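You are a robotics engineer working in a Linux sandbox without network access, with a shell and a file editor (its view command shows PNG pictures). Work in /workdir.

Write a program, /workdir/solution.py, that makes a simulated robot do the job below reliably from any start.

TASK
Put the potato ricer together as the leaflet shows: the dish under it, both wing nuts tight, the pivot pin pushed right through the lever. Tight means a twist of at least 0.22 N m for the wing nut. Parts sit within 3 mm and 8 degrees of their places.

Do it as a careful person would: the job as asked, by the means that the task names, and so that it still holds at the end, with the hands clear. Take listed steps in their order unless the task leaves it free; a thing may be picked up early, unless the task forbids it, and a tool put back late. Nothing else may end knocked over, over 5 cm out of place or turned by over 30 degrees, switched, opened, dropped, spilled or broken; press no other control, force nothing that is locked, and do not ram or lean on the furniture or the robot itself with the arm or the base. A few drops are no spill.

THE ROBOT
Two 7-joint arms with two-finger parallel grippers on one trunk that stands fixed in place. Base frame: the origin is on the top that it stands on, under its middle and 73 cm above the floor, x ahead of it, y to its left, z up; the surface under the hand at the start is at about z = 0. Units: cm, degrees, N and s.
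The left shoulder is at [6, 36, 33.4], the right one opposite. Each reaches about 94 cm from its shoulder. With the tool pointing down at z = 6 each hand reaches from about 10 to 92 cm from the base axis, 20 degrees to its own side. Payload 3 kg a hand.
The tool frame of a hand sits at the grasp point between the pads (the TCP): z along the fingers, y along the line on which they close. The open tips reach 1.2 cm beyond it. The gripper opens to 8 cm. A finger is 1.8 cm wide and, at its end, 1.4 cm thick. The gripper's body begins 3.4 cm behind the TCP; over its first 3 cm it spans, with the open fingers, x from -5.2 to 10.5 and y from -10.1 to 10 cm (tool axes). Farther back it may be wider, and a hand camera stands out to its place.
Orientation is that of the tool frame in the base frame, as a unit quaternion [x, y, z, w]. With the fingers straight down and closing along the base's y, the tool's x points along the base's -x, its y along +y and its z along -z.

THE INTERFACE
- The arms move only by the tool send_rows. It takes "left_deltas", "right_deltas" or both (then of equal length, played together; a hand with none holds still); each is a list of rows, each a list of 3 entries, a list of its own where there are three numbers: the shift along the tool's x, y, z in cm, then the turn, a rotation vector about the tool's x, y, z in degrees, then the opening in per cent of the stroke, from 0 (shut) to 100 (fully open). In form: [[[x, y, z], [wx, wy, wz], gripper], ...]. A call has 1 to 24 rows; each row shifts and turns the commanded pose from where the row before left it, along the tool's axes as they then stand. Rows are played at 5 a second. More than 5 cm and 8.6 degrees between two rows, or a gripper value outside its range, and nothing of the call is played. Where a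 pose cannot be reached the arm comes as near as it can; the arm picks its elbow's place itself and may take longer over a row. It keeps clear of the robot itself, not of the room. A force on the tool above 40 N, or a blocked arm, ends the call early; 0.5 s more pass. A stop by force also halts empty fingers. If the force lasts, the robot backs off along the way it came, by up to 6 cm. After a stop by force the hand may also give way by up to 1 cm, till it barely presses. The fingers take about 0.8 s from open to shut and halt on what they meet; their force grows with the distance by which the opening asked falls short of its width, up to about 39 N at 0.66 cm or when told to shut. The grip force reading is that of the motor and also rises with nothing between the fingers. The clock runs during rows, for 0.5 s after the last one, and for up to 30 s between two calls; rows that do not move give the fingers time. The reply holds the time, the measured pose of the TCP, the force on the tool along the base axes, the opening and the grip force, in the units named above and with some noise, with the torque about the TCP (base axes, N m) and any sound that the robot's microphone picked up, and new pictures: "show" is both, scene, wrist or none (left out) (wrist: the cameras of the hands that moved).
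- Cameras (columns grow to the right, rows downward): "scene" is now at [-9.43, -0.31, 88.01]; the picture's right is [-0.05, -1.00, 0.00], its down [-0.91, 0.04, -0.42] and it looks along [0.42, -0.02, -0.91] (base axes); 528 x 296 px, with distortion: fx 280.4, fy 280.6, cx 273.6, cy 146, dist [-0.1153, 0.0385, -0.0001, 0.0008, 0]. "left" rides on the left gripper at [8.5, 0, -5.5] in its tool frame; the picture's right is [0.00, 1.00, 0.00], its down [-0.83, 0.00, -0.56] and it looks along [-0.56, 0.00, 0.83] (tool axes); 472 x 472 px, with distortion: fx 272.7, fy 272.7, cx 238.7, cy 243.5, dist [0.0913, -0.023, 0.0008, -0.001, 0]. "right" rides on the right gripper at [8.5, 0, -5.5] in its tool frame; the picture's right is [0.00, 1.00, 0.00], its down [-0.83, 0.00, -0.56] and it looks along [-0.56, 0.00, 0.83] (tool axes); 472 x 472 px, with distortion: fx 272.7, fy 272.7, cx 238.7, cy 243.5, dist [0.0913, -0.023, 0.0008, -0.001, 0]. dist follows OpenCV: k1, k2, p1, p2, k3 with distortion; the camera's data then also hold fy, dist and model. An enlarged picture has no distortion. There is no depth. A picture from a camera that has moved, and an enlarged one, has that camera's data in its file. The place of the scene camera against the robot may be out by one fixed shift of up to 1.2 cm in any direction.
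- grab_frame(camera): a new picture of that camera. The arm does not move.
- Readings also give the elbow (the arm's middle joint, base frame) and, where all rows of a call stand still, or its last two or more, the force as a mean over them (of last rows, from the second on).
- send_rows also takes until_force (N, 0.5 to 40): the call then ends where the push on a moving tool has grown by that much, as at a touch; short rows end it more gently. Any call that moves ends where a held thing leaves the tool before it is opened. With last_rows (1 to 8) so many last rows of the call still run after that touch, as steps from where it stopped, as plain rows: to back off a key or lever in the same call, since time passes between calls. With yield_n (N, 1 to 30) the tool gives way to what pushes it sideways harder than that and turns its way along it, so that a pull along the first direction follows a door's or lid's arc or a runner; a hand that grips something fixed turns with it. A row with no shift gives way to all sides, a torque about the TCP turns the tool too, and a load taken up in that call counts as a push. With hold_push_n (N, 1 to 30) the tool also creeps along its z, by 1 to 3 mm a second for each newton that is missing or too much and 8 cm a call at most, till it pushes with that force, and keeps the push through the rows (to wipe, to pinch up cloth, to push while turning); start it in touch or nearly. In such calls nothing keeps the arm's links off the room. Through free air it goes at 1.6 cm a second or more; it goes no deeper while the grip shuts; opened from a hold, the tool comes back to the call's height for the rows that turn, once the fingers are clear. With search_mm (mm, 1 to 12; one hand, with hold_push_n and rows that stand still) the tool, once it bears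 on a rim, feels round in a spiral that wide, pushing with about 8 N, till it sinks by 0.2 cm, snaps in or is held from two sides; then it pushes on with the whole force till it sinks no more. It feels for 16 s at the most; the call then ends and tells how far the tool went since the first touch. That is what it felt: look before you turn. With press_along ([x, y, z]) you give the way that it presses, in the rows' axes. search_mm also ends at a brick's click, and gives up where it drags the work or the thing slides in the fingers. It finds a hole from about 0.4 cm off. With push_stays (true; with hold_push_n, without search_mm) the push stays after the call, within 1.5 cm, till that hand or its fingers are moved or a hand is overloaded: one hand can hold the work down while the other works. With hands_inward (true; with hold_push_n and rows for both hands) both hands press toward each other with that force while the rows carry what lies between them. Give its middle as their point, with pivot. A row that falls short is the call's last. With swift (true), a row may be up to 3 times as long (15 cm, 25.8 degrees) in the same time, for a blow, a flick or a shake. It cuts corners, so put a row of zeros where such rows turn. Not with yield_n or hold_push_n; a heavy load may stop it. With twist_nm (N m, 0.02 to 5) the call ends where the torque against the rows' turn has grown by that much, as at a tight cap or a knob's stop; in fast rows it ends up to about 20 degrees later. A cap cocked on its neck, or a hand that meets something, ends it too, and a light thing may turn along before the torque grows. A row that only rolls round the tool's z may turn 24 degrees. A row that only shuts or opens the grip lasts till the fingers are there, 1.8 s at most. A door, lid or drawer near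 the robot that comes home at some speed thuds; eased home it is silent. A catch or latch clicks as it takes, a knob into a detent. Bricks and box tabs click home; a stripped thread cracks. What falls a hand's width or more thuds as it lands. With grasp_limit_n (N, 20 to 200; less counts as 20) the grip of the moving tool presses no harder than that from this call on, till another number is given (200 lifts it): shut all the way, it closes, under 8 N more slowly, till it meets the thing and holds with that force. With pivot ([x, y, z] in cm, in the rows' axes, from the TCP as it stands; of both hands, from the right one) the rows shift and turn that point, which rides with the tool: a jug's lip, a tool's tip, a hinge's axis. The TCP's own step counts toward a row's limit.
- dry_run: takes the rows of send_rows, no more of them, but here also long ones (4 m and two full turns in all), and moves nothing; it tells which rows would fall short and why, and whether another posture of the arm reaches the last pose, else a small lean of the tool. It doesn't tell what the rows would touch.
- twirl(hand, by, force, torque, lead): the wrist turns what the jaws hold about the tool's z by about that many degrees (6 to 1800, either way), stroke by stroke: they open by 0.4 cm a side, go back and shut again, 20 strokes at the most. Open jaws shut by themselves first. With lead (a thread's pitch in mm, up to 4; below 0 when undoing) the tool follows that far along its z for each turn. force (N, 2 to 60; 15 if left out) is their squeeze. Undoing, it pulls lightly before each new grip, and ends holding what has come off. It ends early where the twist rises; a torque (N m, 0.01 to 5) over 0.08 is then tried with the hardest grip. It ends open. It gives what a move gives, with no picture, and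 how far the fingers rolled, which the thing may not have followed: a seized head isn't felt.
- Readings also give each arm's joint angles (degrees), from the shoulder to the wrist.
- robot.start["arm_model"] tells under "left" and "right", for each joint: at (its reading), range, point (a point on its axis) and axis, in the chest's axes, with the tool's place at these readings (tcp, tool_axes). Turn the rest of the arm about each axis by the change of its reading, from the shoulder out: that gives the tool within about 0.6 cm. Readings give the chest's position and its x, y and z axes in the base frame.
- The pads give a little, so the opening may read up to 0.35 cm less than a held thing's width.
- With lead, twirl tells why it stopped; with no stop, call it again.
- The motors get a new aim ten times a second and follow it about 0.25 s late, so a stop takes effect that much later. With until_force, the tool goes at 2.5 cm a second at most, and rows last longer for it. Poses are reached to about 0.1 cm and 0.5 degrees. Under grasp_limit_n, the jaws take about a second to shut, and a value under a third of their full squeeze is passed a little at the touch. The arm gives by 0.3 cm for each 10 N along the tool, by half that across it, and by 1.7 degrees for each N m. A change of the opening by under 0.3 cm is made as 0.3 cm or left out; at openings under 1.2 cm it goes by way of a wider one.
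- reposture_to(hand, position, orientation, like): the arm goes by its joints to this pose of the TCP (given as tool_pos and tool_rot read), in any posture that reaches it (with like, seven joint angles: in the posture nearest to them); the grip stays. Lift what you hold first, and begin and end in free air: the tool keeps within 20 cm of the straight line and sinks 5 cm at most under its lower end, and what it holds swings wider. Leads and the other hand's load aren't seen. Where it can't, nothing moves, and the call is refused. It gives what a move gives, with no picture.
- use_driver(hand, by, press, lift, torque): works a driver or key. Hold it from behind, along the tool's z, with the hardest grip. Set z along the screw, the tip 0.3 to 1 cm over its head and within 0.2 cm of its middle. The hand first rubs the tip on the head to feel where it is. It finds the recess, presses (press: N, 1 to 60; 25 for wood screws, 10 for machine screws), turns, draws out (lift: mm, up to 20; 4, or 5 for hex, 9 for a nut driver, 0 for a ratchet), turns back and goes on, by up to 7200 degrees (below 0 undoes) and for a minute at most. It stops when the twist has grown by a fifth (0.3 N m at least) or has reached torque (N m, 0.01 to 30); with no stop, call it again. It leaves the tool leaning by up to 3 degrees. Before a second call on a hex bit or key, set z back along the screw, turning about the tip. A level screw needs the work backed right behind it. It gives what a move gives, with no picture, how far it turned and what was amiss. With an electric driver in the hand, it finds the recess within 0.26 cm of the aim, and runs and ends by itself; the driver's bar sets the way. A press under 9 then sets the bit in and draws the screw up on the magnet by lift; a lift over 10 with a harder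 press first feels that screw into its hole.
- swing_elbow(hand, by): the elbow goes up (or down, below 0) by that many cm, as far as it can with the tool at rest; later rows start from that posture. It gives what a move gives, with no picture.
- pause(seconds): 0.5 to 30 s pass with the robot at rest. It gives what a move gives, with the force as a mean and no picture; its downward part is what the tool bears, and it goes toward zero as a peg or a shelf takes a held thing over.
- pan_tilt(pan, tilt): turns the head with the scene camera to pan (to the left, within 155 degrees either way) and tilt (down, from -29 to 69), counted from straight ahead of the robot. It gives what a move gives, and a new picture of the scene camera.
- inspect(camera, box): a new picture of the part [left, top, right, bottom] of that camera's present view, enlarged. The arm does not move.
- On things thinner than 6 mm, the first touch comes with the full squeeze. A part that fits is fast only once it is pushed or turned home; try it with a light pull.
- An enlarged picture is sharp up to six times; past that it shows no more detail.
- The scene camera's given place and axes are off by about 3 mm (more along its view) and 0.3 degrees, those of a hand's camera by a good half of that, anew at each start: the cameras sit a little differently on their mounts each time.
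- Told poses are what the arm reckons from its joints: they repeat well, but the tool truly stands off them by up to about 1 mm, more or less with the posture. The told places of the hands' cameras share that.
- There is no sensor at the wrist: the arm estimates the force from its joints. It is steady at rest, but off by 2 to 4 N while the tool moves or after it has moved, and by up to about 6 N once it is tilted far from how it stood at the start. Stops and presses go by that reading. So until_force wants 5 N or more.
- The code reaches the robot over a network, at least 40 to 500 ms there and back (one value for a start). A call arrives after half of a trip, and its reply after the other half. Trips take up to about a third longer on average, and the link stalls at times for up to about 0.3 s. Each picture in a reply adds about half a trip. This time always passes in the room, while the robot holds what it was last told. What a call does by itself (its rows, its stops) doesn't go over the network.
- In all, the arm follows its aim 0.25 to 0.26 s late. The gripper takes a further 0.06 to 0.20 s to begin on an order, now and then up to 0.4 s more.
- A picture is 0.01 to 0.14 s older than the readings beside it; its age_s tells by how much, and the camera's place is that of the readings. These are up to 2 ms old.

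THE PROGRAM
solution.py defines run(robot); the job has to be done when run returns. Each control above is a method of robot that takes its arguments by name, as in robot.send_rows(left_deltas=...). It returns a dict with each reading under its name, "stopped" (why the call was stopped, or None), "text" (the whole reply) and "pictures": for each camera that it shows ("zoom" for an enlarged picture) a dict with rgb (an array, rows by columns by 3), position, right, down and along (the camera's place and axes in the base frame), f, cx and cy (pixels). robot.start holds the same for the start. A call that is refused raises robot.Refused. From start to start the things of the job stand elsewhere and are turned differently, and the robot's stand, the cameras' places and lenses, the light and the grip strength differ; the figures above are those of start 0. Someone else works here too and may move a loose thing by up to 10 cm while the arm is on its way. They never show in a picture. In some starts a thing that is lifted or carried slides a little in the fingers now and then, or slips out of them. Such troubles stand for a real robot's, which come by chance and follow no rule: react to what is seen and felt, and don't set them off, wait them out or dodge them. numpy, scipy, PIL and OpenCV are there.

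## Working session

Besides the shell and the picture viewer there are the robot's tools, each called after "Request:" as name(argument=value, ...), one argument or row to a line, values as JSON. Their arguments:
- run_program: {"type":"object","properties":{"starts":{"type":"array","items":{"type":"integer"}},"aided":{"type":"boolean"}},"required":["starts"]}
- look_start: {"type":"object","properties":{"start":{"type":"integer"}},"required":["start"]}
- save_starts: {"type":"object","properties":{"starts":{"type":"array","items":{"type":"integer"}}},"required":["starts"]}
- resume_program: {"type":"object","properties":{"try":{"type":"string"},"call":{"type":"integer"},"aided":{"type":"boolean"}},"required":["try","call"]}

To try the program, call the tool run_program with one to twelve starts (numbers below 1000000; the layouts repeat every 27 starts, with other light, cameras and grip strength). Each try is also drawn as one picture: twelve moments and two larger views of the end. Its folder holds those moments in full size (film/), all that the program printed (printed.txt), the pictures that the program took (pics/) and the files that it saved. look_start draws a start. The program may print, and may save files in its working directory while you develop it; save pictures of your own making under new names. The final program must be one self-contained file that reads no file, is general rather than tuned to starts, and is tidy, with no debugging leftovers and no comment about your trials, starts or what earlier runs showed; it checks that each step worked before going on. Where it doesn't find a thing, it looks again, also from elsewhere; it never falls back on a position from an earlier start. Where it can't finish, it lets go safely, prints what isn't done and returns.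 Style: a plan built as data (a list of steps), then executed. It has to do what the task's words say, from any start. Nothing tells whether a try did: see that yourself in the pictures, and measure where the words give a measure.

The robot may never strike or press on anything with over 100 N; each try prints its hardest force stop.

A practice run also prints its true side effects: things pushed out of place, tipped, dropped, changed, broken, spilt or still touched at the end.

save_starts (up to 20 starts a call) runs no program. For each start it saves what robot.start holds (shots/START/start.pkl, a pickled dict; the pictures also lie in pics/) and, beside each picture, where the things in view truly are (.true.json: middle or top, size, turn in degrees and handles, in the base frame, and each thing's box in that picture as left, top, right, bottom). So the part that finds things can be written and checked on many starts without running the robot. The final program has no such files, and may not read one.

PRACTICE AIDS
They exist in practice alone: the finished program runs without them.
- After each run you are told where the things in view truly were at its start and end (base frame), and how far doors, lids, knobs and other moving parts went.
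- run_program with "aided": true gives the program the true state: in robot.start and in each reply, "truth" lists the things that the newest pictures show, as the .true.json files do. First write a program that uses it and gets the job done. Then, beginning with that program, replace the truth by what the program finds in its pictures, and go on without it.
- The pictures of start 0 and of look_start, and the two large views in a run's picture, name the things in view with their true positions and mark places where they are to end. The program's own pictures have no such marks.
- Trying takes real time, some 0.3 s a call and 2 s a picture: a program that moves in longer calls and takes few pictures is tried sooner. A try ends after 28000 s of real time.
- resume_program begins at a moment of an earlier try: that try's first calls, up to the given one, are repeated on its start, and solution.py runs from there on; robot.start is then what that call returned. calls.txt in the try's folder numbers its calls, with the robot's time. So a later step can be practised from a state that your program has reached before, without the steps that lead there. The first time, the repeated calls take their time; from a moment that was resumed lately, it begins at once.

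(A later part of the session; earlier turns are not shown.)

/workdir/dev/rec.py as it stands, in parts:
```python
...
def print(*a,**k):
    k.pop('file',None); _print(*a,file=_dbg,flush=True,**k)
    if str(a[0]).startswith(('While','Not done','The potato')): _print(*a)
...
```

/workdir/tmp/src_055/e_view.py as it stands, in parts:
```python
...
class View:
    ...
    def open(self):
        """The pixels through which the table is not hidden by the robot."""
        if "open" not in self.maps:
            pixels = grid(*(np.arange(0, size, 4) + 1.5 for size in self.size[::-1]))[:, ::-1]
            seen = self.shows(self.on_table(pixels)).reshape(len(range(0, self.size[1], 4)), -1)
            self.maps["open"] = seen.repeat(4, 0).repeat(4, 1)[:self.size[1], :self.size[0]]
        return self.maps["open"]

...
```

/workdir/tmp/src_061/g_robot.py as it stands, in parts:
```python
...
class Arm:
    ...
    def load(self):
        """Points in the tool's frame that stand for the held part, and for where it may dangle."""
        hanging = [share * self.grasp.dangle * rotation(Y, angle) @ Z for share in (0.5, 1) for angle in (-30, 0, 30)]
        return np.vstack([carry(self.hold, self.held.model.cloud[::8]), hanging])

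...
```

Request:
run_program(
  starts=[1021,1022,1023,1024,1025,1026,1027,1028,1029,1030],
)

```text
start 1021: the program ran to its end; ended at 1283 s after 581 calls; force stops 0; side effects: none; picture: runs/061_start1021/film.png
truly, at the start (base frame, cm): ricer stand middle [21.2, -31.6, 9.2], turned -95.0 degrees; mash dish middle [20.1, -11.1, 2.2], turned -87.0 degrees; spacer tube middle [10.2, -2.1, 2.8], turned -81.0 degrees; spacer tube middle [19.1, 2.8, 2.8], turned -71.0 degrees; ricer cradle middle [32.6, -5.6, 0.5], turned -91.0 degrees; ricing sieve middle [36.2, -23.3, 1.0], turned -111.0 degrees; ricer barrel middle [35.8, -37.2, 3.0], turned -107.0 degrees; ricer plunger middle [34.6, -50.2, 5.5], turned -60.0 degrees; ricer lever middle [19.2, -72.4, 0.9], turned -80.0 degrees; pivot pin middle [32.0, -62.6, 1.0], turned -122.0 degrees; wing nut middle [13.5, 3.3, 1.0], turned -127.0 degrees; wing nut middle [51.0, -50.9, 1.0], turned -105.0 degrees; ricer leaflet middle [55.5, -23.2, 13.3], turned -91.0 degrees
truly, at the end (base frame, cm): ricer stand middle [29.1, 1.3, 9.2], turned -107.0 degrees; mash dish middle [29.3, 1.3, 3.7], turned -96.0 degrees; spacer tube middle [27.1, -5.4, 4.3], turned -79.0 degrees; spacer tube middle [31.1, 8.0, 4.3], turned -100.0 degrees; ricer cradle middle [29.0, 1.3, 7.5], turned -107.0 degrees; ricing sieve middle [29.0, 1.3, 8.4], turned 180.0 degrees; ricer barrel middle [29.1, 1.4, 10.7], turned 165.0 degrees; ricer plunger middle [29.1, 1.5, 13.2], turned -26.0 degrees; ricer bridge middle [29.3, 1.3, 18.2], turned -107.0 degrees; ricer lever middle [25.2, 2.6, 19.5], turned -106.0 degrees; pivot pin middle [33.5, -1.1, 19.4], turned -106.0 degrees; wing nut middle [31.1, 8.0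, 17.8], turned -137.0 degrees; wing nut middle [27.0, -5.4, 17.8], turned 30.0 degrees
The potato ricer is put together.

start 1022: the program ran to its end; ended at 1172 s after 669 calls; force stops 0; side effects: none; picture: runs/061_start1022/film.png
truly, at the start (base frame, cm): ricer stand middle [24.2, -30.9, 9.2], turned -80.0 degrees; mash dish middle [7.9, -20.1, 2.2], turned -109.0 degrees; spacer tube middle [13.9, -5.8, 2.8], turned -119.0 degrees; spacer tube middle [17.1, 0.8, 2.8], turned -57.0 degrees; ricer cradle middle [34.5, -3.4, 0.5], turned -107.0 degrees; ricing sieve middle [38.1, -19.5, 1.0], turned -92.0 degrees; ricer barrel middle [38.6, -36.5, 3.0], turned -85.0 degrees; ricer plunger middle [31.7, -47.4, 5.5], turned -69.0 degrees; ricer lever middle [27.8, -70.9, 0.9], turned -86.0 degrees; wing nut middle [22.2, 4.7, 1.0], turned -64.0 degrees; wing nut middle [40.4, -60.0, 1.0], turned -79.0 degrees; ricer leaflet middle [54.7, -28.9, 13.3], turned -90.0 degrees
truly, at the end (base frame, cm): ricer stand middle [26.9, 0.7, 9.2], turned -103.0 degrees; mash dish middle [26.9, 0.6, 3.7], turned 131.0 degrees; spacer tube middle [25.4, -6.1, 4.3], turned -122.0 degrees; spacer tube middle [28.4, 7.5, 4.3], turned -56.0 degrees; ricer cradle middle [26.8, 0.8, 7.5], turned -103.0 degrees; ricing sieve middle [26.9, 0.8, 8.4], turned 21.0 degrees; ricer barrel middle [26.9, 0.8, 10.7], turned 149.0 degrees; ricer plunger middle [26.8, 0.8, 13.2], turned -52.0 degrees; ricer bridge middle [27.1, 0.7, 18.2], turned -102.0 degrees; ricer lever middle [22.9, 1.6, 19.5], turned -103.0 degrees; pivot pin middle [14.2, -47.5, 1.0], turned 134.0 degrees; wing nut middle [28.4, 7.5, 17.8], turned 37.0 degrees; wing nut middle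 [25.4, -6.1, 17.8], turned 45.0 degrees
While trying to put the barrel in the sieve: the barrel slipped out of the left hand.
While trying to put the pivot pin in: the pin slipped out of the right hand.
While trying to put the pivot pin in: no hand can get at the pin.
While trying to put the pivot pin in: no hand can get at the pin.
While trying to put the pivot pin in: no hand can get at the pin.
While trying to put the pivot pin in: no hand can get at the pin.
While trying to put the pivot pin in: no hand can get at the pin.
While trying to put the pivot pin in: no hand can get at the pin.
While trying to put the pivot pin in: no hand can get at the pin.
Not done (no hand can get at the pin): put the pivot pin in; press the pivot pin home; take the hands away.

start 1023: the program ran to its end; ended at 1287 s after 605 calls; force stops 0; side effects: none; picture: runs/061_start1023/film.png
truly, at the start (base frame, cm): ricer stand middle [25.6, 33.4, 9.2], turned -97.0 degrees; mash dish middle [23.9, 52.8, 2.2], turned -86.0 degrees; spacer tube middle [15.1, 51.1, 2.8], turned -121.0 degrees; spacer tube middle [19.3, 62.9, 2.8], turned -57.0 degrees; ricer cradle middle [41.1, 60.3, 0.5], turned -83.0 degrees; ricing sieve middle [39.9, 44.1, 1.0], turned -61.0 degrees; ricer barrel middle [40.3, 26.1, 3.0], turned -94.0 degrees; ricer plunger middle [39.4, 13.8, 5.5], turned -73.0 degrees; ricer bridge middle [15.6, 11.7, 2.4], turned -79.0 degrees; ricer lever middle [25.1, -6.3, 0.9], turned -77.0 degrees; pivot pin middle [30.5, 13.0, 1.0], turned -117.0 degrees; wing nut middle [18.5, 68.8, 1.0], turned -92.0 degrees; wing nut middle [44.3, 1.9, 1.0], turned -81.0 degrees; ricer leaflet middle [59.4, 31.4, 13.3], turned -92.0 degrees
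truly, at the end (base frame, cm): ricer stand middle [26.4, -1.2, 9.2], turned -86.0 degrees; mash dish middle [26.4, -1.3, 3.7], turned -155.0 degrees; spacer tube middle [25.8, 5.7, 4.3], turned 172.0 degrees; spacer tube middle [26.9, -8.1, 4.3], turned 177.0 degrees; ricer cradle middle [26.3, -1.2, 7.5], turned -86.0 degrees; ricing sieve middle [26.3, -1.2, 8.4], turned -108.0 degrees; ricer barrel middle [26.4, -1.3, 10.7], turned -121.0 degrees; ricer plunger middle [26.4, -1.3, 13.2], turned -100.0 degrees; ricer bridge middle [26.6, -1.2, 18.2], turned -86.0 degrees; ricer lever middle [22.3, -1.6, 19.5], turned -85.0 degrees; pivot pin middle [31.4, -2.1, 19.4], turned -86.0 degrees; wing nut middle [26.9, -8.2, 17.8], turned 61.0 degrees; wing nut middle [25.9, 5.8, 17.8], turned -117.0 degrees
The potato ricer is put together.

start 1024: the program ran to its end; ended at 1094 s after 584 calls; force stops 0; side effects: none; picture: runs/061_start1024/film.png
truly, at the start (base frame, cm): ricer stand middle [24.7, 33.2, 9.2], turned -64.0 degrees; mash dish middle [23.0, 53.3, 2.2], turned -100.0 degrees; spacer tube middle [32.4, 56.1, 2.8], turned -75.0 degrees; ricer cradle middle [41.1, 60.3, 0.5], turned -87.0 degrees; ricing sieve middle [41.6, 39.2, 1.0], turned -82.0 degrees; ricer barrel middle [40.8, 26.7, 3.0], turned -87.0 degrees; ricer plunger middle [36.2, 14.8, 5.5], turned -103.0 degrees; ricer bridge middle [19.2, 10.8, 2.4], turned -84.0 degrees; ricer lever middle [35.2, -6.5, 0.9], turned -88.0 degrees; pivot pin middle [46.1, 16.0, 1.0], turned -72.0 degrees; wing nut middle [32.3, 66.1, 1.0], turned -113.0 degrees; wing nut middle [49.1, 5.6, 1.0], turned -92.0 degrees; ricer leaflet middle [58.5, 42.0, 13.3], turned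 -88.0 degrees
truly, at the end (base frame, cm): ricer stand middle [30.2, 0.2, 9.2], turned -82.0 degrees; mash dish middle [30.1, 0.2, 3.7], turned -163.0 degrees; spacer tube middle [31.2, -6.7, 4.3], turned 118.0 degrees; spacer tube middle [29.1, 7.2, 4.3], turned -143.0 degrees; ricer cradle middle [30.1, 0.2, 7.5], turned 98.0 degrees; ricing sieve middle [30.1, 0.2, 8.4], turned -144.0 degrees; ricer barrel middle [30.1, 0.2, 10.7], turned -112.0 degrees; ricer plunger middle [30.1, 0.2, 13.2], turned -85.0 degrees; ricer bridge middle [30.4, 0.2, 18.2], turned -81.0 degrees; ricer lever middle [26.1, -0.5, 19.5], turned -82.0 degrees; pivot pin middle [35.3, -0.3, 19.4], turned -82.0 degrees; wing nut middle [31.2, -6.7, 17.8], turned 65.0 degrees; wing nut middle [29.1, 7.1, 17.8], turned -111.0 degrees
The potato ricer is put together.

start 1025: the program ran to its end; ended at 946 s after 529 calls; force stops 0; side effects: none; picture: runs/061_start1025/film.png
truly, at the start (base frame, cm): ricer stand middle [24.8, -15.4, 9.2], turned -82.0 degrees; mash dish middle [15.1, 3.1, 2.2], turned -75.0 degrees; spacer tube middle [16.4, 16.3, 2.8], turned -64.0 degrees; spacer tube middle [25.3, 14.7, 2.8], turned -104.0 degrees; ricer cradle middle [40.3, 9.9, 0.5], turned -95.0 degrees; ricing sieve middle [37.8, -5.0, 1.0], turned -90.0 degrees; ricer barrel middle [40.6, -23.3, 3.0], turned -112.0 degrees; ricer plunger middle [37.9, -34.4, 5.5], turned -110.0 degrees; ricer bridge middle [22.9, -37.0, 2.4], turned -93.0 degrees; ricer lever middle [32.6, -55.1, 0.9], turned -95.0 degrees; pivot pin middle [35.4, -43.5, 1.0], turned -68.0 degrees; wing nut middle [28.9, 20.4, 1.0], turned -97.0 degrees; wing nut middle [45.9, -45.5, 1.0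], turned -48.0 degrees; ricer leaflet middle [57.9, -7.5, 13.3], turned -92.0 degrees; green lid knob middle [23.5, -67.5, 1.7], turned 180.0 degrees
truly, at the end (base frame, cm): ricer stand middle [26.4, 0.9, 9.2], turned -95.0 degrees; mash dish middle [26.6, 1.0, 3.7], turned 148.0 degrees; spacer tube middle [25.7, -6.0, 4.3], turned 6.0 degrees; spacer tube middle [27.0, 7.9, 4.3], turned -99.0 degrees; ricer cradle middle [26.4, 1.0, 7.5], turned -95.0 degrees; ricing sieve middle [26.4, 1.0, 8.4], turned -146.0 degrees; ricer barrel middle [26.5, 1.0, 10.7], turned -68.0 degrees; ricer plunger middle [26.5, 1.0, 13.2], turned -6.0 degrees; ricer bridge middle [26.6, 0.9, 18.2], turned -95.0 degrees; ricer lever middle [22.3, 1.3, 19.5], turned -94.0 degrees; pivot pin middle [31.3, -0.7, 19.4], turned -94.0 degrees; wing nut middle [27.0, 7.9, 17.8], turned -131.0 degrees; wing nut middle [25.7, -6.0, 17.8], turned 55.0 degrees
The potato ricer is put together.

start 1026: the program ran to its end; ended at 1014 s after 563 calls; force stops 0; side effects: none; picture: runs/061_start1026/film.png
truly, at the start (base frame, cm): ricer stand middle [26.8, -16.4, 9.2], turned -37.0 degrees; mash dish middle [15.9, -2.1, 2.2], turned -45.0 degrees; spacer tube middle [4.1, 7.5, 2.8], turned -63.0 degrees; spacer tube middle [13.2, 9.7, 2.8], turned -33.0 degrees; ricer cradle middle [24.3, 13.8, 0.5], turned -34.0 degrees; ricing sieve middle [34.8, 0.4, 1.0], turned -61.0 degrees; ricer barrel middle [45.5, -5.1, 3.0], turned -43.0 degrees; ricer plunger middle [55.5, -16.3, 5.5], turned -49.0 degrees; ricer bridge middle [42.5, -31.4, 2.4], turned -57.0 degrees; ricer lever middle [62.2, -38.8, 0.9], turned -66.0 degrees; pivot pin middle [51.5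, -24.0, 1.0], turned -54.0 degrees; wing nut middle [5.0, 13.8, 1.0], turned -20.0 degrees; wing nut middle [63.8, -19.3, 1.0], turned -51.0 degrees; ricer leaflet middle [59.2, 4.9, 13.3], turned -44.0 degrees; green lid knob middle [64.4, -52.3, 1.7], turned -135.0 degrees
truly, at the end (base frame, cm): ricer stand middle [28.2, -17.1, 9.2], turned -34.0 degrees; mash dish middle [28.3, -17.0, 3.7], turned 20.0 degrees; spacer tube middle [34.0, -21.0, 4.3], turned -78.0 degrees; spacer tube middle [22.4, -13.2, 4.3], turned -26.0 degrees; ricer cradle middle [28.1, -17.1, 7.5], turned 146.0 degrees; ricing sieve middle [28.1, -17.2, 8.4], turned -16.0 degrees; ricer barrel middle [28.1, -17.2, 10.7], turned -80.0 degrees; ricer plunger middle [28.1, -17.2, 13.2], turned -104.0 degrees; ricer bridge middle [28.3, -17.0, 18.2], turned -34.0 degrees; ricer lever middle [26.0, -20.5, 19.5], turned -33.0 degrees; pivot pin middle [31.9, -13.7, 19.4], turned -34.0 degrees; wing nut middle [22.4, -13.2, 17.8], turned 113.0 degrees; wing nut middle [34.0, -21.0, 17.8], turned -69.0 degrees
The potato ricer is put together.

start 1027: the program ran to its end; ended at 1288 s after 652 calls; force stops 0; side effects: none; picture: runs/061_start1027/film.png
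truly, at the start (base frame, cm): ricer stand middle [21.9, -23.8, 9.2], turned -95.0 degrees; mash dish middle [14.4, -2.2, 2.2], turned -111.0 degrees; spacer tube middle [9.2, 11.3, 2.8], turned -101.0 degrees; spacer tube middle [15.0, 12.1, 2.8], turned -61.0 degrees; ricer cradle middle [34.0, 2.7, 0.5], turned -93.0 degrees; ricing sieve middle [34.7, -13.4, 1.0], turned -91.0 degrees; ricer barrel middle [38.7, -26.5, 3.0], turned -105.0 degrees; ricer plunger middle [35.3, -38.4, 5.5], turned -79.0 degrees; ricer bridge middle [21.1, -44.4, 2.4], turned -92.0 degrees; ricer lever middle [21.9, -60.6, 0.9], turned -113.0 degrees; pivot pin middle [31.9, -50.3, 1.0], turned -66.0 degrees; wing nut middle [14.2, 17.7, 1.0], turned -98.0 degrees; wing nut middle [37.1, -48.9, 1.0], turned -78.0 degrees; ricer leaflet middle [54.8, -20.0, 13.3], turned -91.0 degrees
truly, at the end (base frame, cm): ricer stand middle [31.1, 1.0, 9.2], turned -112.0 degrees; mash dish middle [31.1, 1.0, 3.7], turned -164.0 degrees; spacer tube middle [28.5, -5.6, 4.3], turned 65.0 degrees; spacer tube middle [33.7, 7.5, 4.3], turned -52.0 degrees; ricer cradle middle [31.1, 1.0, 7.5], turned 68.0 degrees; ricing sieve middle [31.2, 1.1, 8.4], turned -147.0 degrees; ricer barrel middle [31.2, 1.0, 10.7], turned -157.0 degrees; ricer plunger middle [31.2, 1.1, 13.2], turned 29.0 degrees; ricer bridge middle [31.3, 0.9, 18.2], turned -112.0 degrees; ricer lever middle [27.4, 2.6, 19.5], turned -112.0 degrees; pivot pin middle [35.3, -1.9, 19.4], turned -111.0 degrees; wing nut middle [33.6, 7.5, 17.8], turned -158.0 degrees; wing nut middle [28.5, -5.5, 17.8], turned -145.0 degrees
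While trying to set the stand within reach: the fingers did not close properly on the cradle.
While trying to slide the cradle down the posts: the fingers did not close properly on the cradle.
While trying to slide the cradle down the posts: the fingers did not close properly on the cradle.
While trying to slide the cradle down the posts: the fingers did not close properly on the cradle.
While trying to slide the cradle down the posts: the fingers did not close properly on the cradle.
The potato ricer is put together.

start 1028: the program ran to its end; ended at 1088 s after 600 calls; force stops 0; side effects: none; picture: runs/061_start1028/film.png
truly, at the start (base frame, cm): ricer stand middle [21.6, -16.2, 9.2], turned -106.0 degrees; mash dish middle [17.9, 3.2, 2.2], turned -121.0 degrees; spacer tube middle [13.3, 14.7, 2.8], turned -76.0 degrees; spacer tube middle [25.9, 16.3, 2.8], turned -60.0 degrees; ricer cradle middle [39.8, 5.7, 0.5], turned -96.0 degrees; ricing sieve middle [38.0, -8.9, 1.0], turned -89.0 degrees; ricer barrel middle [42.5, -21.7, 3.0], turned -91.0 degrees; ricer plunger middle [40.9, -31.9, 5.5], turned -101.0 degrees; ricer bridge middle [24.6, -39.1, 2.4], turned -75.0 degrees; ricer lever middle [33.4, -56.2, 0.9], turned -114.0 degrees; pivot pin middle [38.6, -44.3, 1.0], turned -81.0 degrees; wing nut middle [27.2, 23.1, 1.0], turned -122.0 degrees; wing nut middle [51.5, -41.1, 1.0], turned -67.0 degrees; ricer leaflet middle [59.3, -15.8, 13.3], turned -85.0 degrees; short vented board middle [45.5, -80.5, 3.2], turned -90.0 degrees; short vented board middle [41.5, -80.5, 3.2], turned -90.0 degrees
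truly, at the end (base frame, cm): ricer stand middle [26.1, 1.1, 9.2], turned -111.0 degrees; mash dish middle [26.3, 1.0, 3.7], turned -125.0 degrees; spacer tube middle [23.7, -5.4, 4.3], turned -25.0 degrees; spacer tube middle [28.6, 7.6, 4.3], turned -77.0 degrees; ricer cradle middle [26.1, 1.1, 7.5], turned 69.0 degrees; ricing sieve middle [26.2, 1.1, 8.4], turned -77.0 degrees; ricer barrel middle [26.3, 1.1, 10.7], turned -61.0 degrees; ricer plunger middle [26.2, 1.1, 13.2], turned -31.0 degrees; ricer bridge middle [26.4, 1.0, 18.2], turned -111.0 degrees; ricer lever middle [22.4, 2.5, 19.5], turned -110.0 degrees; pivot pin middle [30.4, -1.8, 19.4], turned -110.0 degrees; wing nut middle [28.6, 7.6, 17.8], turned -147.0 degrees; wing nut middle [23.7, -5.5, 17.8], turned 31.0 degrees
While trying to put the dish in its ring: the dish slipped out of the left hand.
While trying to slide the cradle down the posts: the fingers met something on the way to the cradle.
The potato ricer is put together.

start 1029: the program ran to its end; ended at 2448 s after 1236 calls; force stops 0; side effects: none; picture: runs/061_start1029/film.png
truly, at the start (base frame, cm): ricer stand middle [21.4, -32.8, 9.2], turned -74.0 degrees; mash dish middle [19.0, -14.8, 2.2], turned -86.0 degrees; spacer tube middle [2.4, -7.7, 2.8], turned -89.0 degrees; spacer tube middle [18.7, -4.8, 2.8], turned -96.0 degrees; ricer cradle middle [32.6, -10.8, 0.5], turned -88.0 degrees; ricing sieve middle [35.4, -26.2, 1.0], turned -91.0 degrees; ricer barrel middle [36.6, -37.0, 3.0], turned -101.0 degrees; ricer plunger middle [36.6, -48.0, 5.5], turned -88.0 degrees; ricer bridge middle [21.2, -55.2, 2.4], turned -80.0 degrees; ricer lever middle [23.1, -71.1, 0.9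], turned -84.0 degrees; pivot pin middle [34.6, -57.8, 1.0], turned -58.0 degrees; wing nut middle [16.2, 9.2, 1.0], turned -70.0 degrees; wing nut middle [40.2, -61.9, 1.0], turned -44.0 degrees; ricer leaflet middle [53.4, -33.8, 13.3], turned -87.0 degrees
truly, at the end (base frame, cm): ricer stand middle [31.3, -1.1, 9.2], turned -110.0 degrees; mash dish middle [31.3, -1.1, 3.7], turned 58.0 degrees; spacer tube middle [28.9, -7.7, 4.3], turned -82.0 degrees; spacer tube middle [33.7, 5.5, 4.3], turned -50.0 degrees; ricer cradle middle [31.2, -1.0, 7.5], turned -110.0 degrees; ricing sieve middle [31.3, -1.0, 8.4], turned -121.0 degrees; ricer barrel middle [31.3, -1.1, 10.7], turned -151.0 degrees; ricer plunger middle [31.3, -1.1, 13.2], turned -78.0 degrees; ricer bridge middle [31.5, -1.1, 18.2], turned -110.0 degrees; ricer lever middle [23.1, -71.1, 0.9], turned -84.0 degrees; pivot pin middle [48.4, 12.0, 1.0], turned 147.0 degrees
While trying to slide the cradle down the posts: the cradle slipped out of the right hand.
While trying to put the bridge on the posts: the bridge slipped out of the right hand.
While trying to put on the second wing nut: the nut slipped out of the right hand.
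While trying to put on the second wing nut: the fingers did not close properly on the nut.
While trying to put on the second wing nut: found no place to put the nut down.
While trying to put on the second wing nut: found no way to take the nut.
While trying to put on the second wing nut: the nut was not found.
While trying to put on the second wing nut: the nut was not found.
While trying to put on the second wing nut: the nut was not found.
While trying to put on the second wing nut: the nut was not found.
Not done (the nut was not found): put on the second wing nut; tighten the second wing nut; lay the lever in the bridge; line up the eye of the lever; put the pivot pin in; press the pivot pin home; take the hands away.

start 1030: the program ran to its end; ended at 1103 s after 614 calls; force stops 0; side effects: none; picture: runs/061_start1030/film.png
truly, at the start (base frame, cm): ricer stand middle [27.4, 33.1, 9.2], turned -86.0 degrees; mash dish middle [26.4, 52.0, 2.2], turned -96.0 degrees; spacer tube middle [27.1, 67.9, 2.8], turned -72.0 degrees; ricer cradle middle [41.1, 55.5, 0.5], turned -98.0 degrees; ricing sieve middle [41.0, 39.7, 1.0], turned -66.0 degrees; ricer barrel middle [43.0, 27.6, 3.0], turned -96.0 degrees; ricer plunger middle [39.1, 14.0, 5.5], turned -64.0 degrees; ricer bridge middle [19.6, 11.9, 2.4], turned -82.0 degrees; ricer lever middle [17.9, -3.7, 0.9], turned -87.0 degrees; pivot pin middle [31.1, 12.4, 1.0], turned -125.0 degrees; wing nut middle [32.7, -1.5, 1.0], turned -42.0 degrees; ricer leaflet middle [58.6, 34.5, 13.3], turned -90.0 degrees
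truly, at the end (base frame, cm): ricer stand middle [25.3, 1.1, 9.2], turned -96.0 degrees; mash dish middle [25.4, 1.1, 3.7], turned -132.0 degrees; spacer tube middle [24.5, -6.0, 4.3], turned 150.0 degrees; spacer tube middle [26.0, 8.1, 4.3], turned 180.0 degrees; ricer cradle middle [25.3, 1.1, 7.5], turned 84.0 degrees; ricing sieve middle [25.4, 1.1, 8.4], turned -144.0 degrees; ricer barrel middle [25.4, 1.1, 10.7], turned -155.0 degrees; ricer plunger middle [25.3, 1.1, 13.2], turned -83.0 degrees; ricer bridge middle [25.5, 1.0, 18.2], turned -96.0 degrees; ricer lever middle [21.3, 1.5, 19.5], turned -96.0 degrees; pivot pin middle [30.1, -0.6, 19.4], turned -96.0 degrees; wing nut middle [24.5, -5.9, 17.8], turned 40.0 degrees; wing nut middle [26.0, 8.0, 17.8], turned -128.0 degrees
While trying to set the stand within reach: the fingers met something on the way to the pin.
While trying to set the stand within reach: the fingers met something on the way to the pin.
The potato ricer is put together.
```

```bash
cd /workdir; ls -la --time-style=full-iso runs/061_start*/film.png | awk '{print $7,$9}'; ls runs/061_start1029/pics | wc -l; ls runs/061_start1029/pics | tail -3; ls runs/061_start1022/pics | tail -5; cat runs/061_start1029/printed.txt | head -20; awk 'NR>=530 && NR<=760' runs/061_start1029/calls.txt | awk '{printf "%s:%s:%s ", $1,$2,substr($4,1,3)}'
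```

```text
00:00:00.000000000 runs/061_start1021/film.png
00:00:00.000000000 runs/061_start1022/film.png
00:00:00.000000000 runs/061_start1023/film.png
00:00:00.000000000 runs/061_start1024/film.png
00:00:00.000000000 runs/061_start1025/film.png
00:00:00.000000000 runs/061_start1026/film.png
00:00:00.000000000 runs/061_start1027/film.png
00:00:00.000000000 runs/061_start1028/film.png
00:00:00.000000000 runs/061_start1029/film.png
00:00:00.000000000 runs/061_start1030/film.png
1360
995_zoom.png
998_zoom.json
998_zoom.png
715_zoom.png
717_zoom.json
717_zoom.png
719_zoom.json
719_zoom.png
While trying to slide the cradle down the posts: the cradle slipped out of the right hand.
While trying to put the bridge on the posts: the bridge slipped out of the right hand.
While trying to put on the second wing nut: the nut slipped out of the right hand.
While trying to put on the second wing nut: the fingers did not close properly on the nut.
While trying to put on the second wing nut: found no place to put the nut down.
While trying to put on the second wing nut: found no way to take the nut.
While trying to put on the second wing nut: the nut was not found.
While trying to put on the second wing nut: the nut was not found.
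While trying to put on the second wing nut: the nut was not found.
While trying to put on the second wing nut: the nut was not found.
Not done (the nut was not found): put on the second wing nut; tighten the second wing nut; lay the lever in the bridge; line up the eye of the lever; put the pivot pin in; press the pivot pin home; take the hands away.
530:1034.7:rep 531:1036.0:rep 532:1037.8:sen 533:1037.9:ins 534:1068.9:sen 535:1070.9:sen 536:1073.0:rep 537:1074.8:sen 538:1074.9:ins 539:1095.0:sen 540:1096.1:rep 541:1097.9:sen 542:1098.0:ins 543:1118.0:sen 544:1119.5:rep 545:1122.9:rep 546:1124.5:rep 547:1126.3:sen 548:1126.4:ins 549:1144.7:sen 550:1147.0:rep 551:1148.2:sen 552:1148.2:ins 553:1148.4:ins 554:1148.5:ins 555:1148.7:ins 556:1148.8:ins 557:1149.0:ins 558:1149.1:ins 559:1149.2:ins 560:1149.3:ins 561:1157.9:rep 562:1158.0:ins 563:1182.2:rep 564:1184.0:sen 565:1184.1:ins 566:1191.5:sen 567:1193.3:rep 568:1194.3:sen 569:1194.4:ins 570:1194.5:ins 571:1194.6:ins 572:1194.8:ins 573:1194.9:ins 574:1195.1:ins 575:1195.2:ins 576:1195.3:ins 577:1195.5:ins 578:1202.9:rep 579:1203.0:ins 580:1211.6:rep 581:1212.8:rep 582:1212.9:ins 583:1213.0:ins 584:1213.2:ins 585:1213.3:ins 586:1213.5:ins 587:1213.6:ins 588:1226.3:rep 589:1226.4:ins 590:1249.4:rep 591:1251.2:sen 592:1251.4:ins 593:1269.2:sen 594:1271.0:rep 595:1273.2:sen 596:1273.3:ins 597:1288.6:sen 598:1291.6:sen 599:1291.7:ins 600:1293.0:sen 601:1295.9:sen 602:1296.0:ins 603:1305.7:rep 604:1307.9:rep 605:1309.0:rep 606:1310.8:sen 607:1312.4:sen 608:1314.8:sen 609:1316.0:sen 610:1317.3:sen 611:1320.3:sen 612:1322.0:rep 613:1325.2:rep 614:1327.5:rep 615:1328.8:sen 616:1328.9:ins 617:1329.1:ins 618:1329.2:ins 619:1329.3:ins 620:1329.5:ins 621:1329.6:ins 622:1329.8:ins 623:1329.9:ins 624:1330.0:ins 625:1337.9:rep 626:1338.0:ins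 627:1370.5:rep 628:1372.2:sen 629:1372.3:ins 630:1380.0:sen 631:1382.6:rep 632:1384.3:sen 633:1384.5:ins 634:1392.5:sen 635:1394.0:rep 636:1395.0:sen 637:1395.0:ins 638:1395.2:ins 639:1395.3:ins 640:1395.5:ins 641:1395.6:ins 642:1395.8:ins 643:1395.9:ins 644:1396.1:ins 645:1396.2:ins 646:1404.2:rep 647:1404.3:ins 648:1404.4:ins 649:1404.6:ins 650:1404.7:ins 651:1404.8:ins 652:1405.0:ins 653:1405.1:ins 654:1405.3:ins 655:1405.4:ins 656:1418.5:rep 657:1418.7:ins 658:1425.5:rep 659:1427.3:sen 660:1427.4:ins 661:1435.5:sen 662:1436.9:rep 663:1437.9:rep 664:1440.0:rep 665:1441.6:rep 666:1442.8:rep 667:1444.0:rep 668:1445.2:sen 669:1445.2:ins 670:1445.4:ins 671:1445.5:ins 672:1445.6:ins 673:1445.8:ins 674:1445.9:ins 675:1446.1:ins 676:1446.2:ins 677:1446.4:ins 678:1454.3:rep 679:1454.4:ins 680:1454.5:ins 681:1454.6:ins 682:1454.8:ins 683:1454.9:ins 684:1455.0:ins 685:1455.2:ins 686:1455.3:ins 687:1455.4:ins 688:1469.2:rep 689:1469.3:ins 690:1476.5:rep 691:1478.3:sen 692:1478.4:ins 693:1486.5:sen 694:1487.8:rep 695:1488.9:rep 696:1491.4:rep 697:1493.3:rep 698:1494.6:rep 699:1495.7:rep 700:1496.9:sen 701:1497.0:ins 702:1497.1:ins 703:1497.3:ins 704:1497.4:ins 705:1497.5:ins 706:1497.7:ins 707:1497.8:ins 708:1498.0:ins 709:1498.1:ins 710:1506.8:rep 711:1506.9:ins 712:1515.0:rep 713:1516.1:rep 714:1517.8:sen 715:1518.0:ins 716:1526.3:sen 717:1527.8:rep 718:1529.0:rep 719:1530.2:sen 720:1530.3:ins 721:1530.5:ins 722:1530.6:ins 723:1530.8:ins 724:1530.9:ins 725:1531.0:ins 726:1531.2:ins 727:1531.3:ins 728:1531.5:ins 729:1539.7:rep 730:1539.8:ins 731:1540.0:ins 732:1540.1:ins 733:1540.2:ins 734:1540.4:ins 735:1540.5:ins 736:1540.7:ins 737:1540.9:ins 738:1541.0:ins 739:1554.6:rep 740:1554.7:ins 741:1561.9:rep 742:1563.8:sen 743:1564.0:ins 744:1570.4:sen 745:1572.4:sen 746:1574.6:rep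 747:1575.9:rep 748:1576.9:sen 749:1577.0:ins 750:1577.2:ins 751:1577.3:ins 752:1577.4:ins 753:1577.6:ins 754:1577.7:ins 755:1577.8:ins 756:1578.0:ins 757:1578.1:ins 758:1586.5:rep 759:1586.6:ins 760:1594.2:rep 
```

View /workdir/runs/061_start1029/film.png

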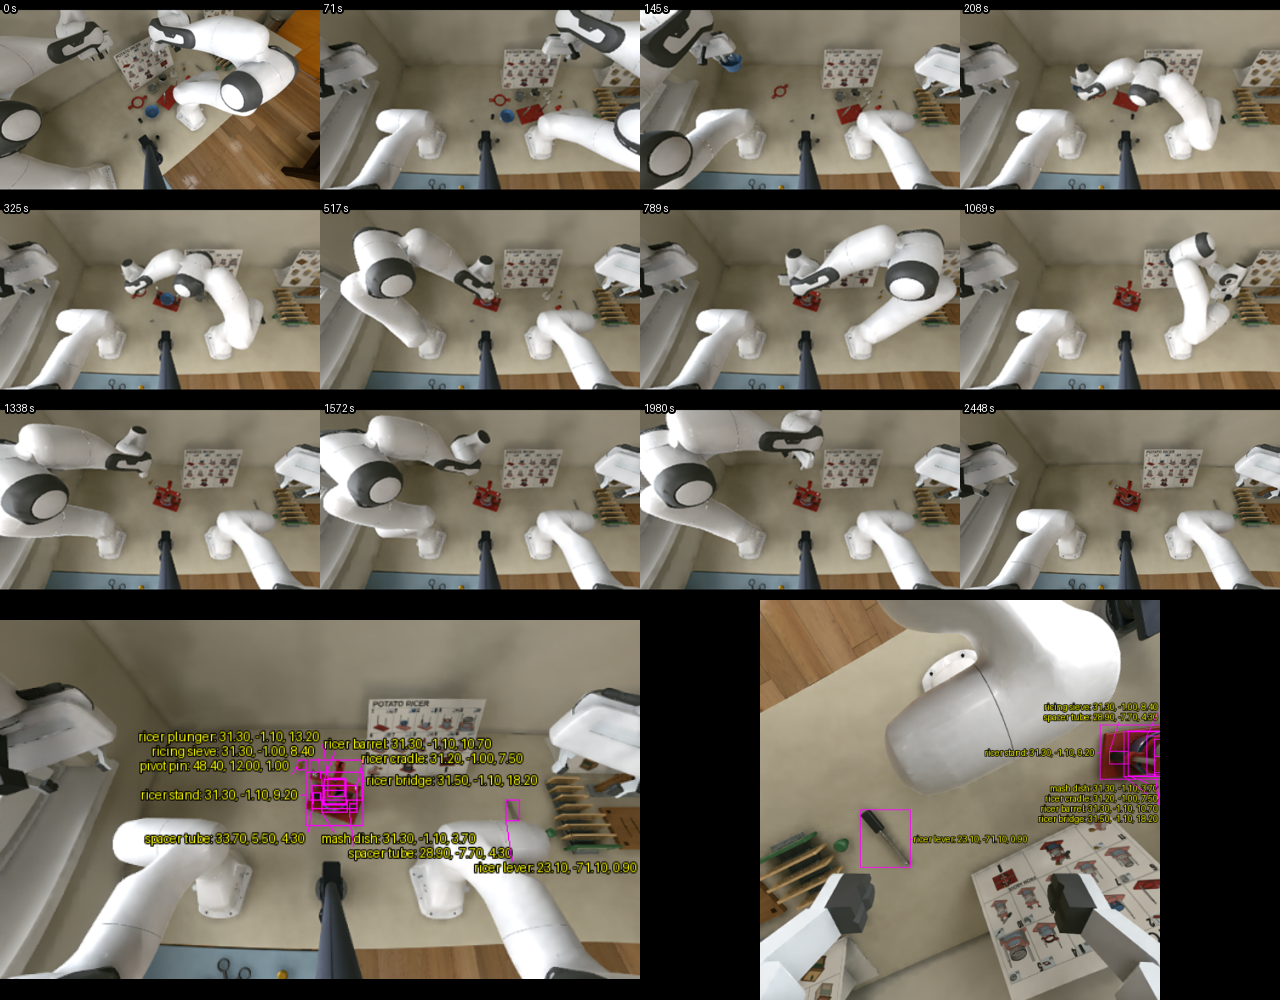

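View /workdir/runs/061_start1022/film.png

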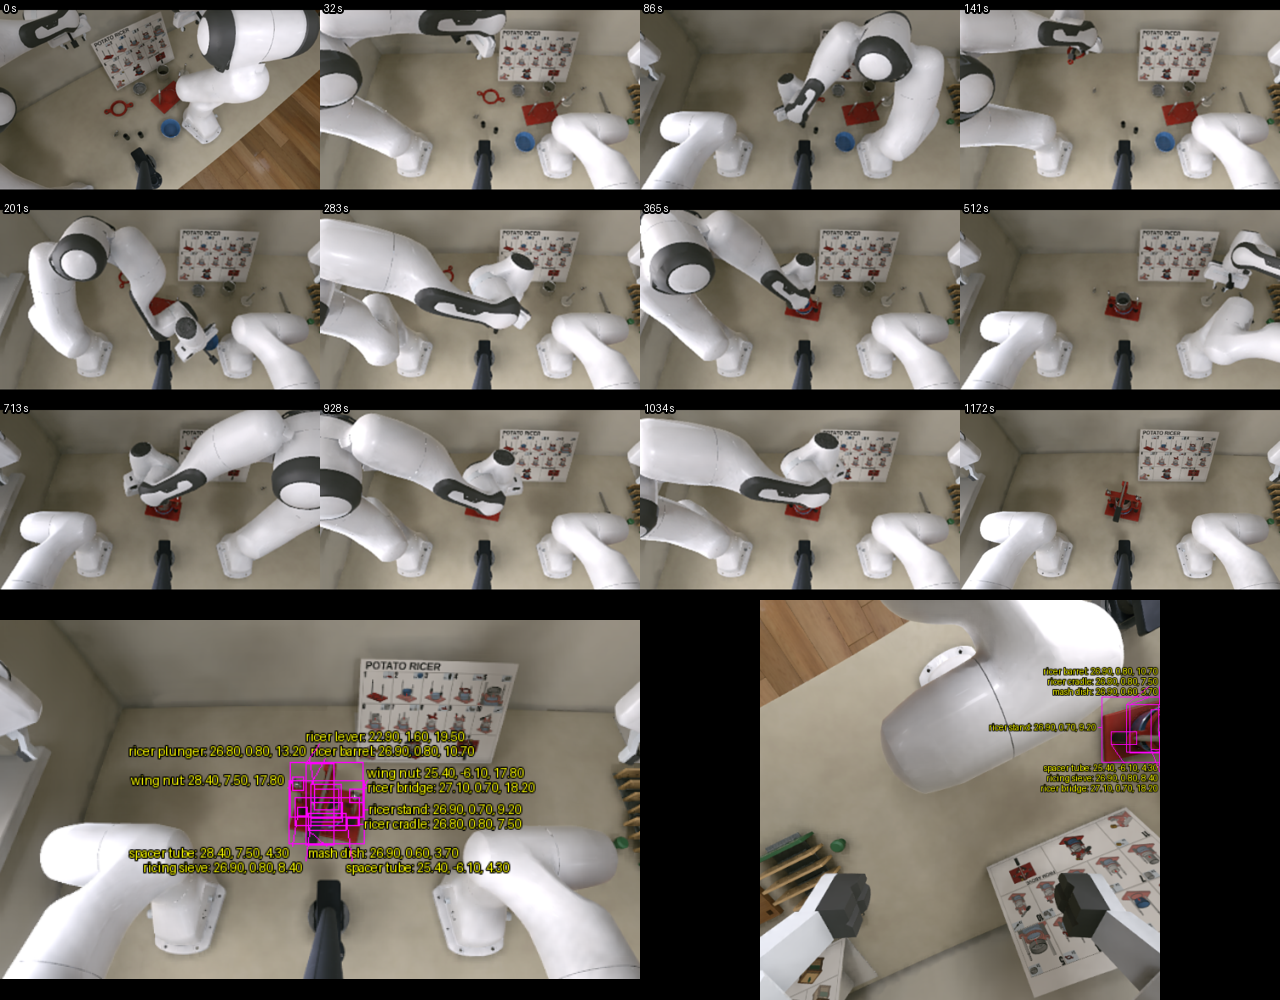

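```bash
cd /workdir && cat > tmp/q7.py <<'EOF'
import cv2,glob,json,numpy as np,sys,re
run=sys.argv[1]
fs=sorted(glob.glob(f'runs/{run}/pics/*.png'),key=lambda f:int(re.findall(r'/(\d+)_',f)[0]))
rows=[]
for f in fs:
    j=json.load(open(f[:-4]+'.json')); rows.append((int(re.findall(r'/(\d+)_',f)[0]),f,j))
print(rows[-1][2].keys())
calls=[l.split() for l in open(f'runs/{run}/calls.txt')]
a,b=int(sys.argv[2]),int(sys.argv[3]); ims=[]
sel=[r for r in rows if a<=r[0]<=b]
for k,(n,f,j) in enumerate(sel):
    near=[r for r in sel if abs(r[0]-n)<=3 and np.allclose(r[2]['position'],j['position'],atol=.05)]
    if len(near)>1: continue
    p,d=np.array(j['position']),np.array(j['along']); g=p-d*p[2]/d[2]
    im=cv2.resize(cv2.imread(f),(250,250)); cv2.putText(im,'%d z%.0f @%.0f,%.0f'%(n,p[2],g[0],g[1]),(2,14),0,.5,(0,255,255),2); ims.append(im)
ims=ims[:30]
while len(ims)%6: ims.append(0*ims[0])
cv2.imwrite('tmp/a.png',np.vstack([np.hstack(ims[i:i+6]) for i in range(0,len(ims),6)]))
print(len(rows),rows[-1][0],len(calls))
EOF
python3 tmp/q7.py 061_start1029 520 760
```

```text
dict_keys(['position', 'right', 'down', 'along', 'f', 'cx', 'cy', 'age_s'])Traceback (most recent call last):
  File "/workdir/tmp/q7.py", line 18, in <module>
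    cv2.imwrite('tmp/a.png',np.vstack([np.hstack(ims[i:i+6]) for i in range(0,len(ims),6)]))
                            ~~~~~~~~~^^^^^^^^^^^^^^^^^^^^^^^^^^^^^^^^^^^^^^^^^^^^^^^^^^^^^^
    return _nx.concatenate(arrs, 0, dtype=dtype, casting=casting)
           ~~~~~~~~~~~~~~~^^^^^^^^^^^^^^^^^^^^^^^^^^^^^^^^^^^^^^^
ValueError: need at least one array to concatenate
```

View /workdir/tmp/a.png

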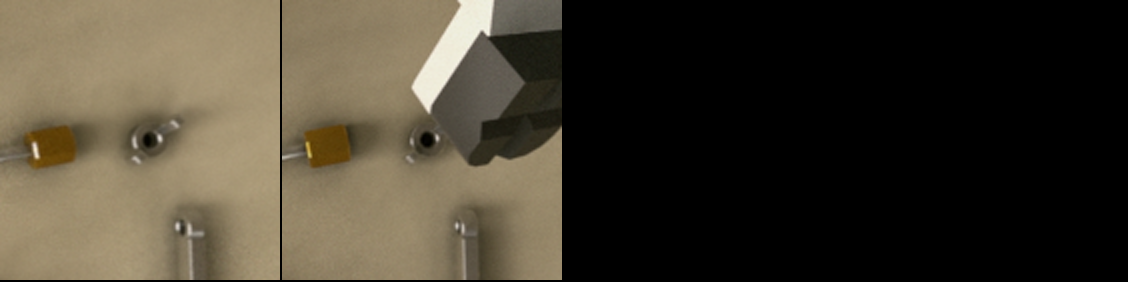

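```bash
cd /workdir && python3 - <<'EOF'
import glob,re
n=sorted(int(re.findall(r'/(\d+)_',f)[0]) for f in glob.glob('runs/061_start1029/pics/*.png')); print(len(n),n[:8],n[-8:])
import numpy as np
print([ (a,b) for a,b in zip(n,n[1:]) if b-a>25])
print([x for x in n if 450<x<900])
EOF
grep -n "inspect" runs/061_start1029/calls.txt | awk 'NR>170 && NR<215{printf "%s ",$0}'
```

```text
680 [61, 61, 61, 61, 61, 61, 61, 61] [61, 61, 61, 61, 61, 61, 61, 61]
[]
[]
504:504 915.2 s inspect 505:505 915.4 s inspect 506:506 915.5 s inspect 507:507 915.7 s inspect 508:508 915.8 s inspect 509:509 916.0 s inspect 510:510 916.1 s inspect 512:512 929.3 s inspect 514:514 942.4 s inspect 517:517 965.6 s inspect 520:520 985.5 s inspect 527:527 998.0 s inspect 533:533 1037.9 s inspect 538:538 1074.9 s inspect 542:542 1098.0 s inspect 548:548 1126.4 s inspect 552:552 1148.2 s inspect 553:553 1148.4 s inspect 554:554 1148.5 s inspect 555:555 1148.7 s inspect 556:556 1148.8 s inspect 557:557 1149.0 s inspect 558:558 1149.1 s inspect 559:559 1149.2 s inspect 560:560 1149.3 s inspect 562:562 1158.0 s inspect 565:565 1184.1 s inspect 569:569 1194.4 s inspect 570:570 1194.5 s inspect 571:571 1194.6 s inspect 572:572 1194.8 s inspect 573:573 1194.9 s inspect 574:574 1195.1 s inspect 575:575 1195.2 s inspect 576:576 1195.3 s inspect 577:577 1195.5 s inspect 579:579 1203.0 s inspect 582:582 1212.9 s inspect 583:583 1213.0 s inspect 584:584 1213.2 s inspect 585:585 1213.3 s inspect 586:586 1213.5 s inspect 587:587 1213.6 s inspect 589:589 1226.4 s inspect 
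```

```bash
cd /workdir && sed -i "s#r'/(\\\\d+)_'#r'pics/(\\\\d+)_'#g" tmp/q7.py && python3 tmp/q7.py 061_start1029 530 860
```

```text
dict_keys(['position', 'right', 'down', 'along', 'f', 'cx', 'cy', 'age_s'])
680 1298 1234
```

View /workdir/tmp/a.png

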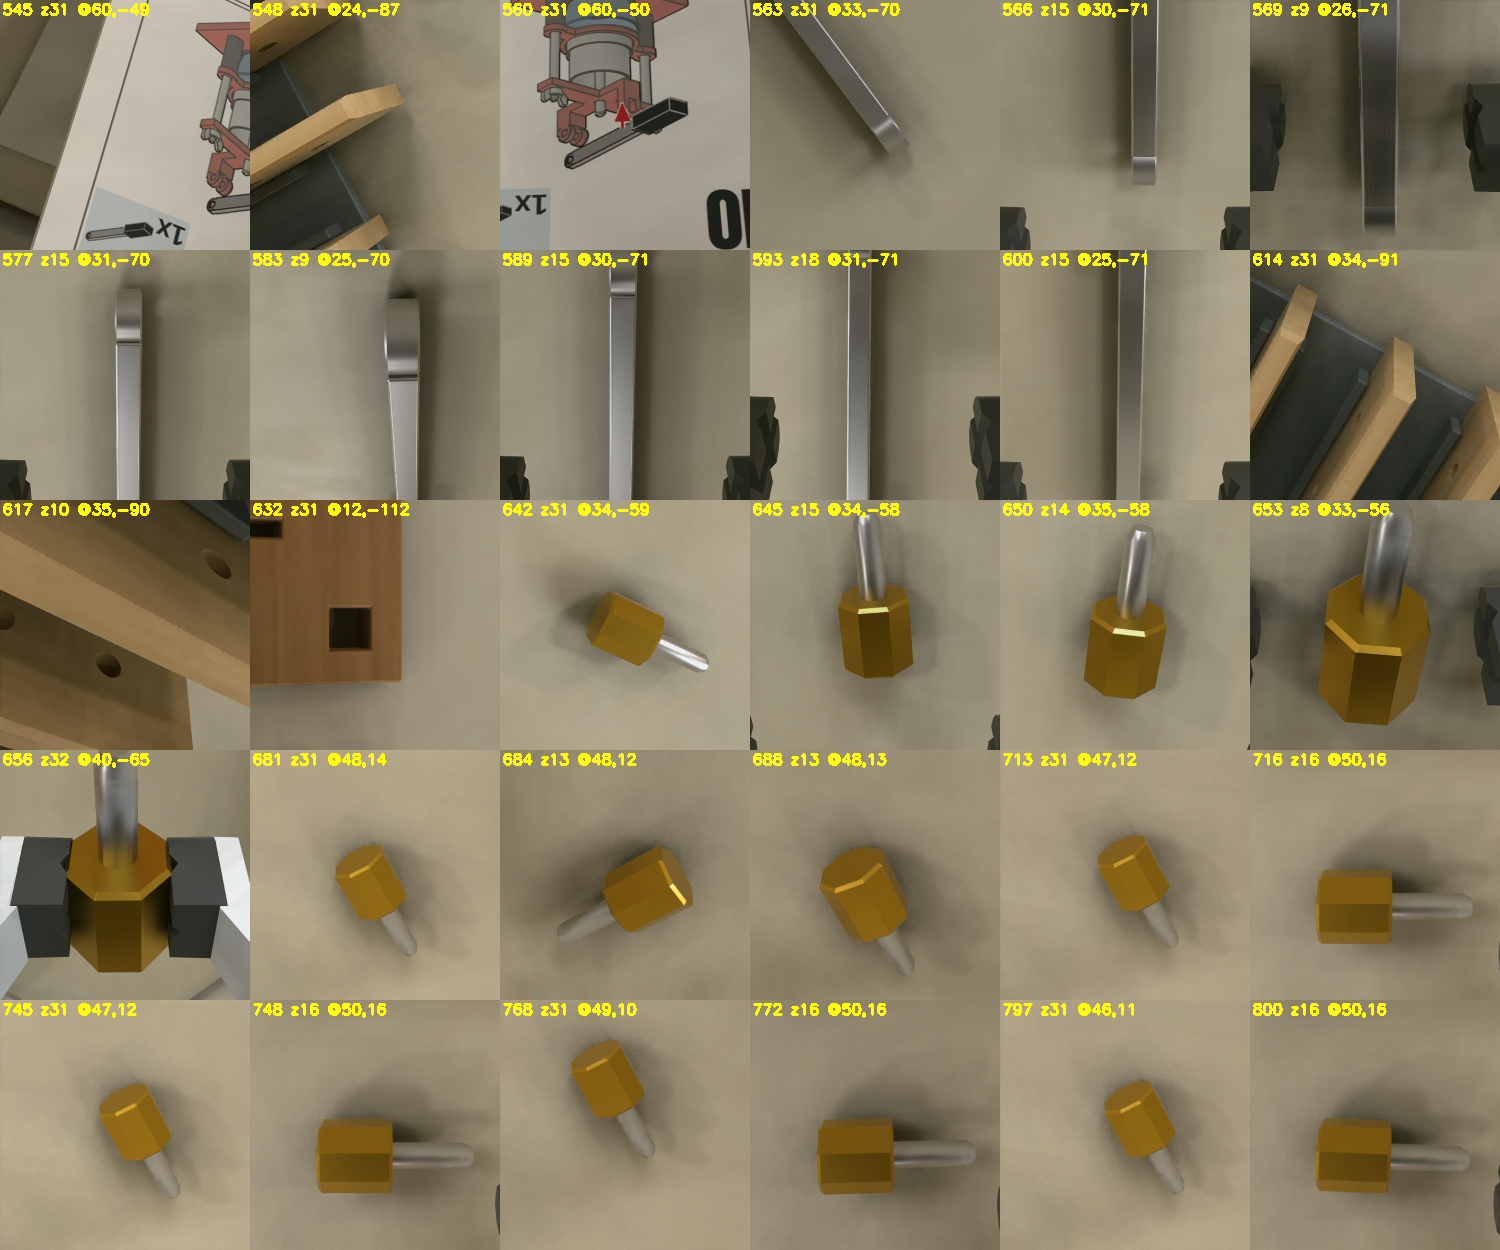

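```bash
cd /workdir && sed -n 478,512p runs/061_start1029/calls.txt | awk '{printf "%s:%s:%s ", $1,$2,substr($4,1,3)}'; cat > tmp/q8.py <<'EOF'
import cv2,glob,json,numpy as np,sys,re
run=sys.argv[1]
fs=sorted(glob.glob(f'runs/{run}/pics/*.png'),key=lambda f:int(re.findall(r'pics/(\d+)_',f)[0]))
a,b=int(sys.argv[2]),int(sys.argv[3]); ims=[]
for f in fs:
    n=int(re.findall(r'pics/(\d+)_',f)[0])
    if not a<=n<=b: continue
    j=json.load(open(f[:-4]+'.json')); p,d=np.array(j['position']),np.array(j['along']); g=p-d*p[2]/d[2]
    im=cv2.resize(cv2.imread(f),(250,250),interpolation=cv2.INTER_AREA); cv2.putText(im,'%d z%.0f @%.0f,%.0f'%(n,p[2],g[0],g[1]),(2,14),0,.5,(0,255,255),2); ims.append(im)
ims=ims[:42]
while len(ims)%7: ims.append(0*ims[0])
cv2.imwrite('tmp/a.png',np.vstack([np.hstack(ims[i:i+7]) for i in range(0,len(ims),7)]))
EOF
python3 tmp/q8.py 061_start1029 495 560
```

```text
478:870.2:sen 479:870.4:ins 480:871.5:sen 481:874.4:sen 482:874.5:ins 483:875.9:sen 484:878.2:sen 485:881.5:rep 486:883.1:sen 487:883.2:ins 488:883.3:ins 489:883.5:ins 490:883.6:ins 491:883.7:ins 492:883.9:ins 493:884.0:ins 494:884.1:ins 495:884.3:ins 496:892.2:rep 497:892.4:ins 498:905.8:rep 499:907.1:rep 500:907.2:ins 501:914.9:rep 502:915.0:ins 503:915.1:ins 504:915.2:ins 505:915.4:ins 506:915.5:ins 507:915.7:ins 508:915.8:ins 509:916.0:ins 510:916.1:ins 511:929.2:rep 512:929.3:ins 
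```

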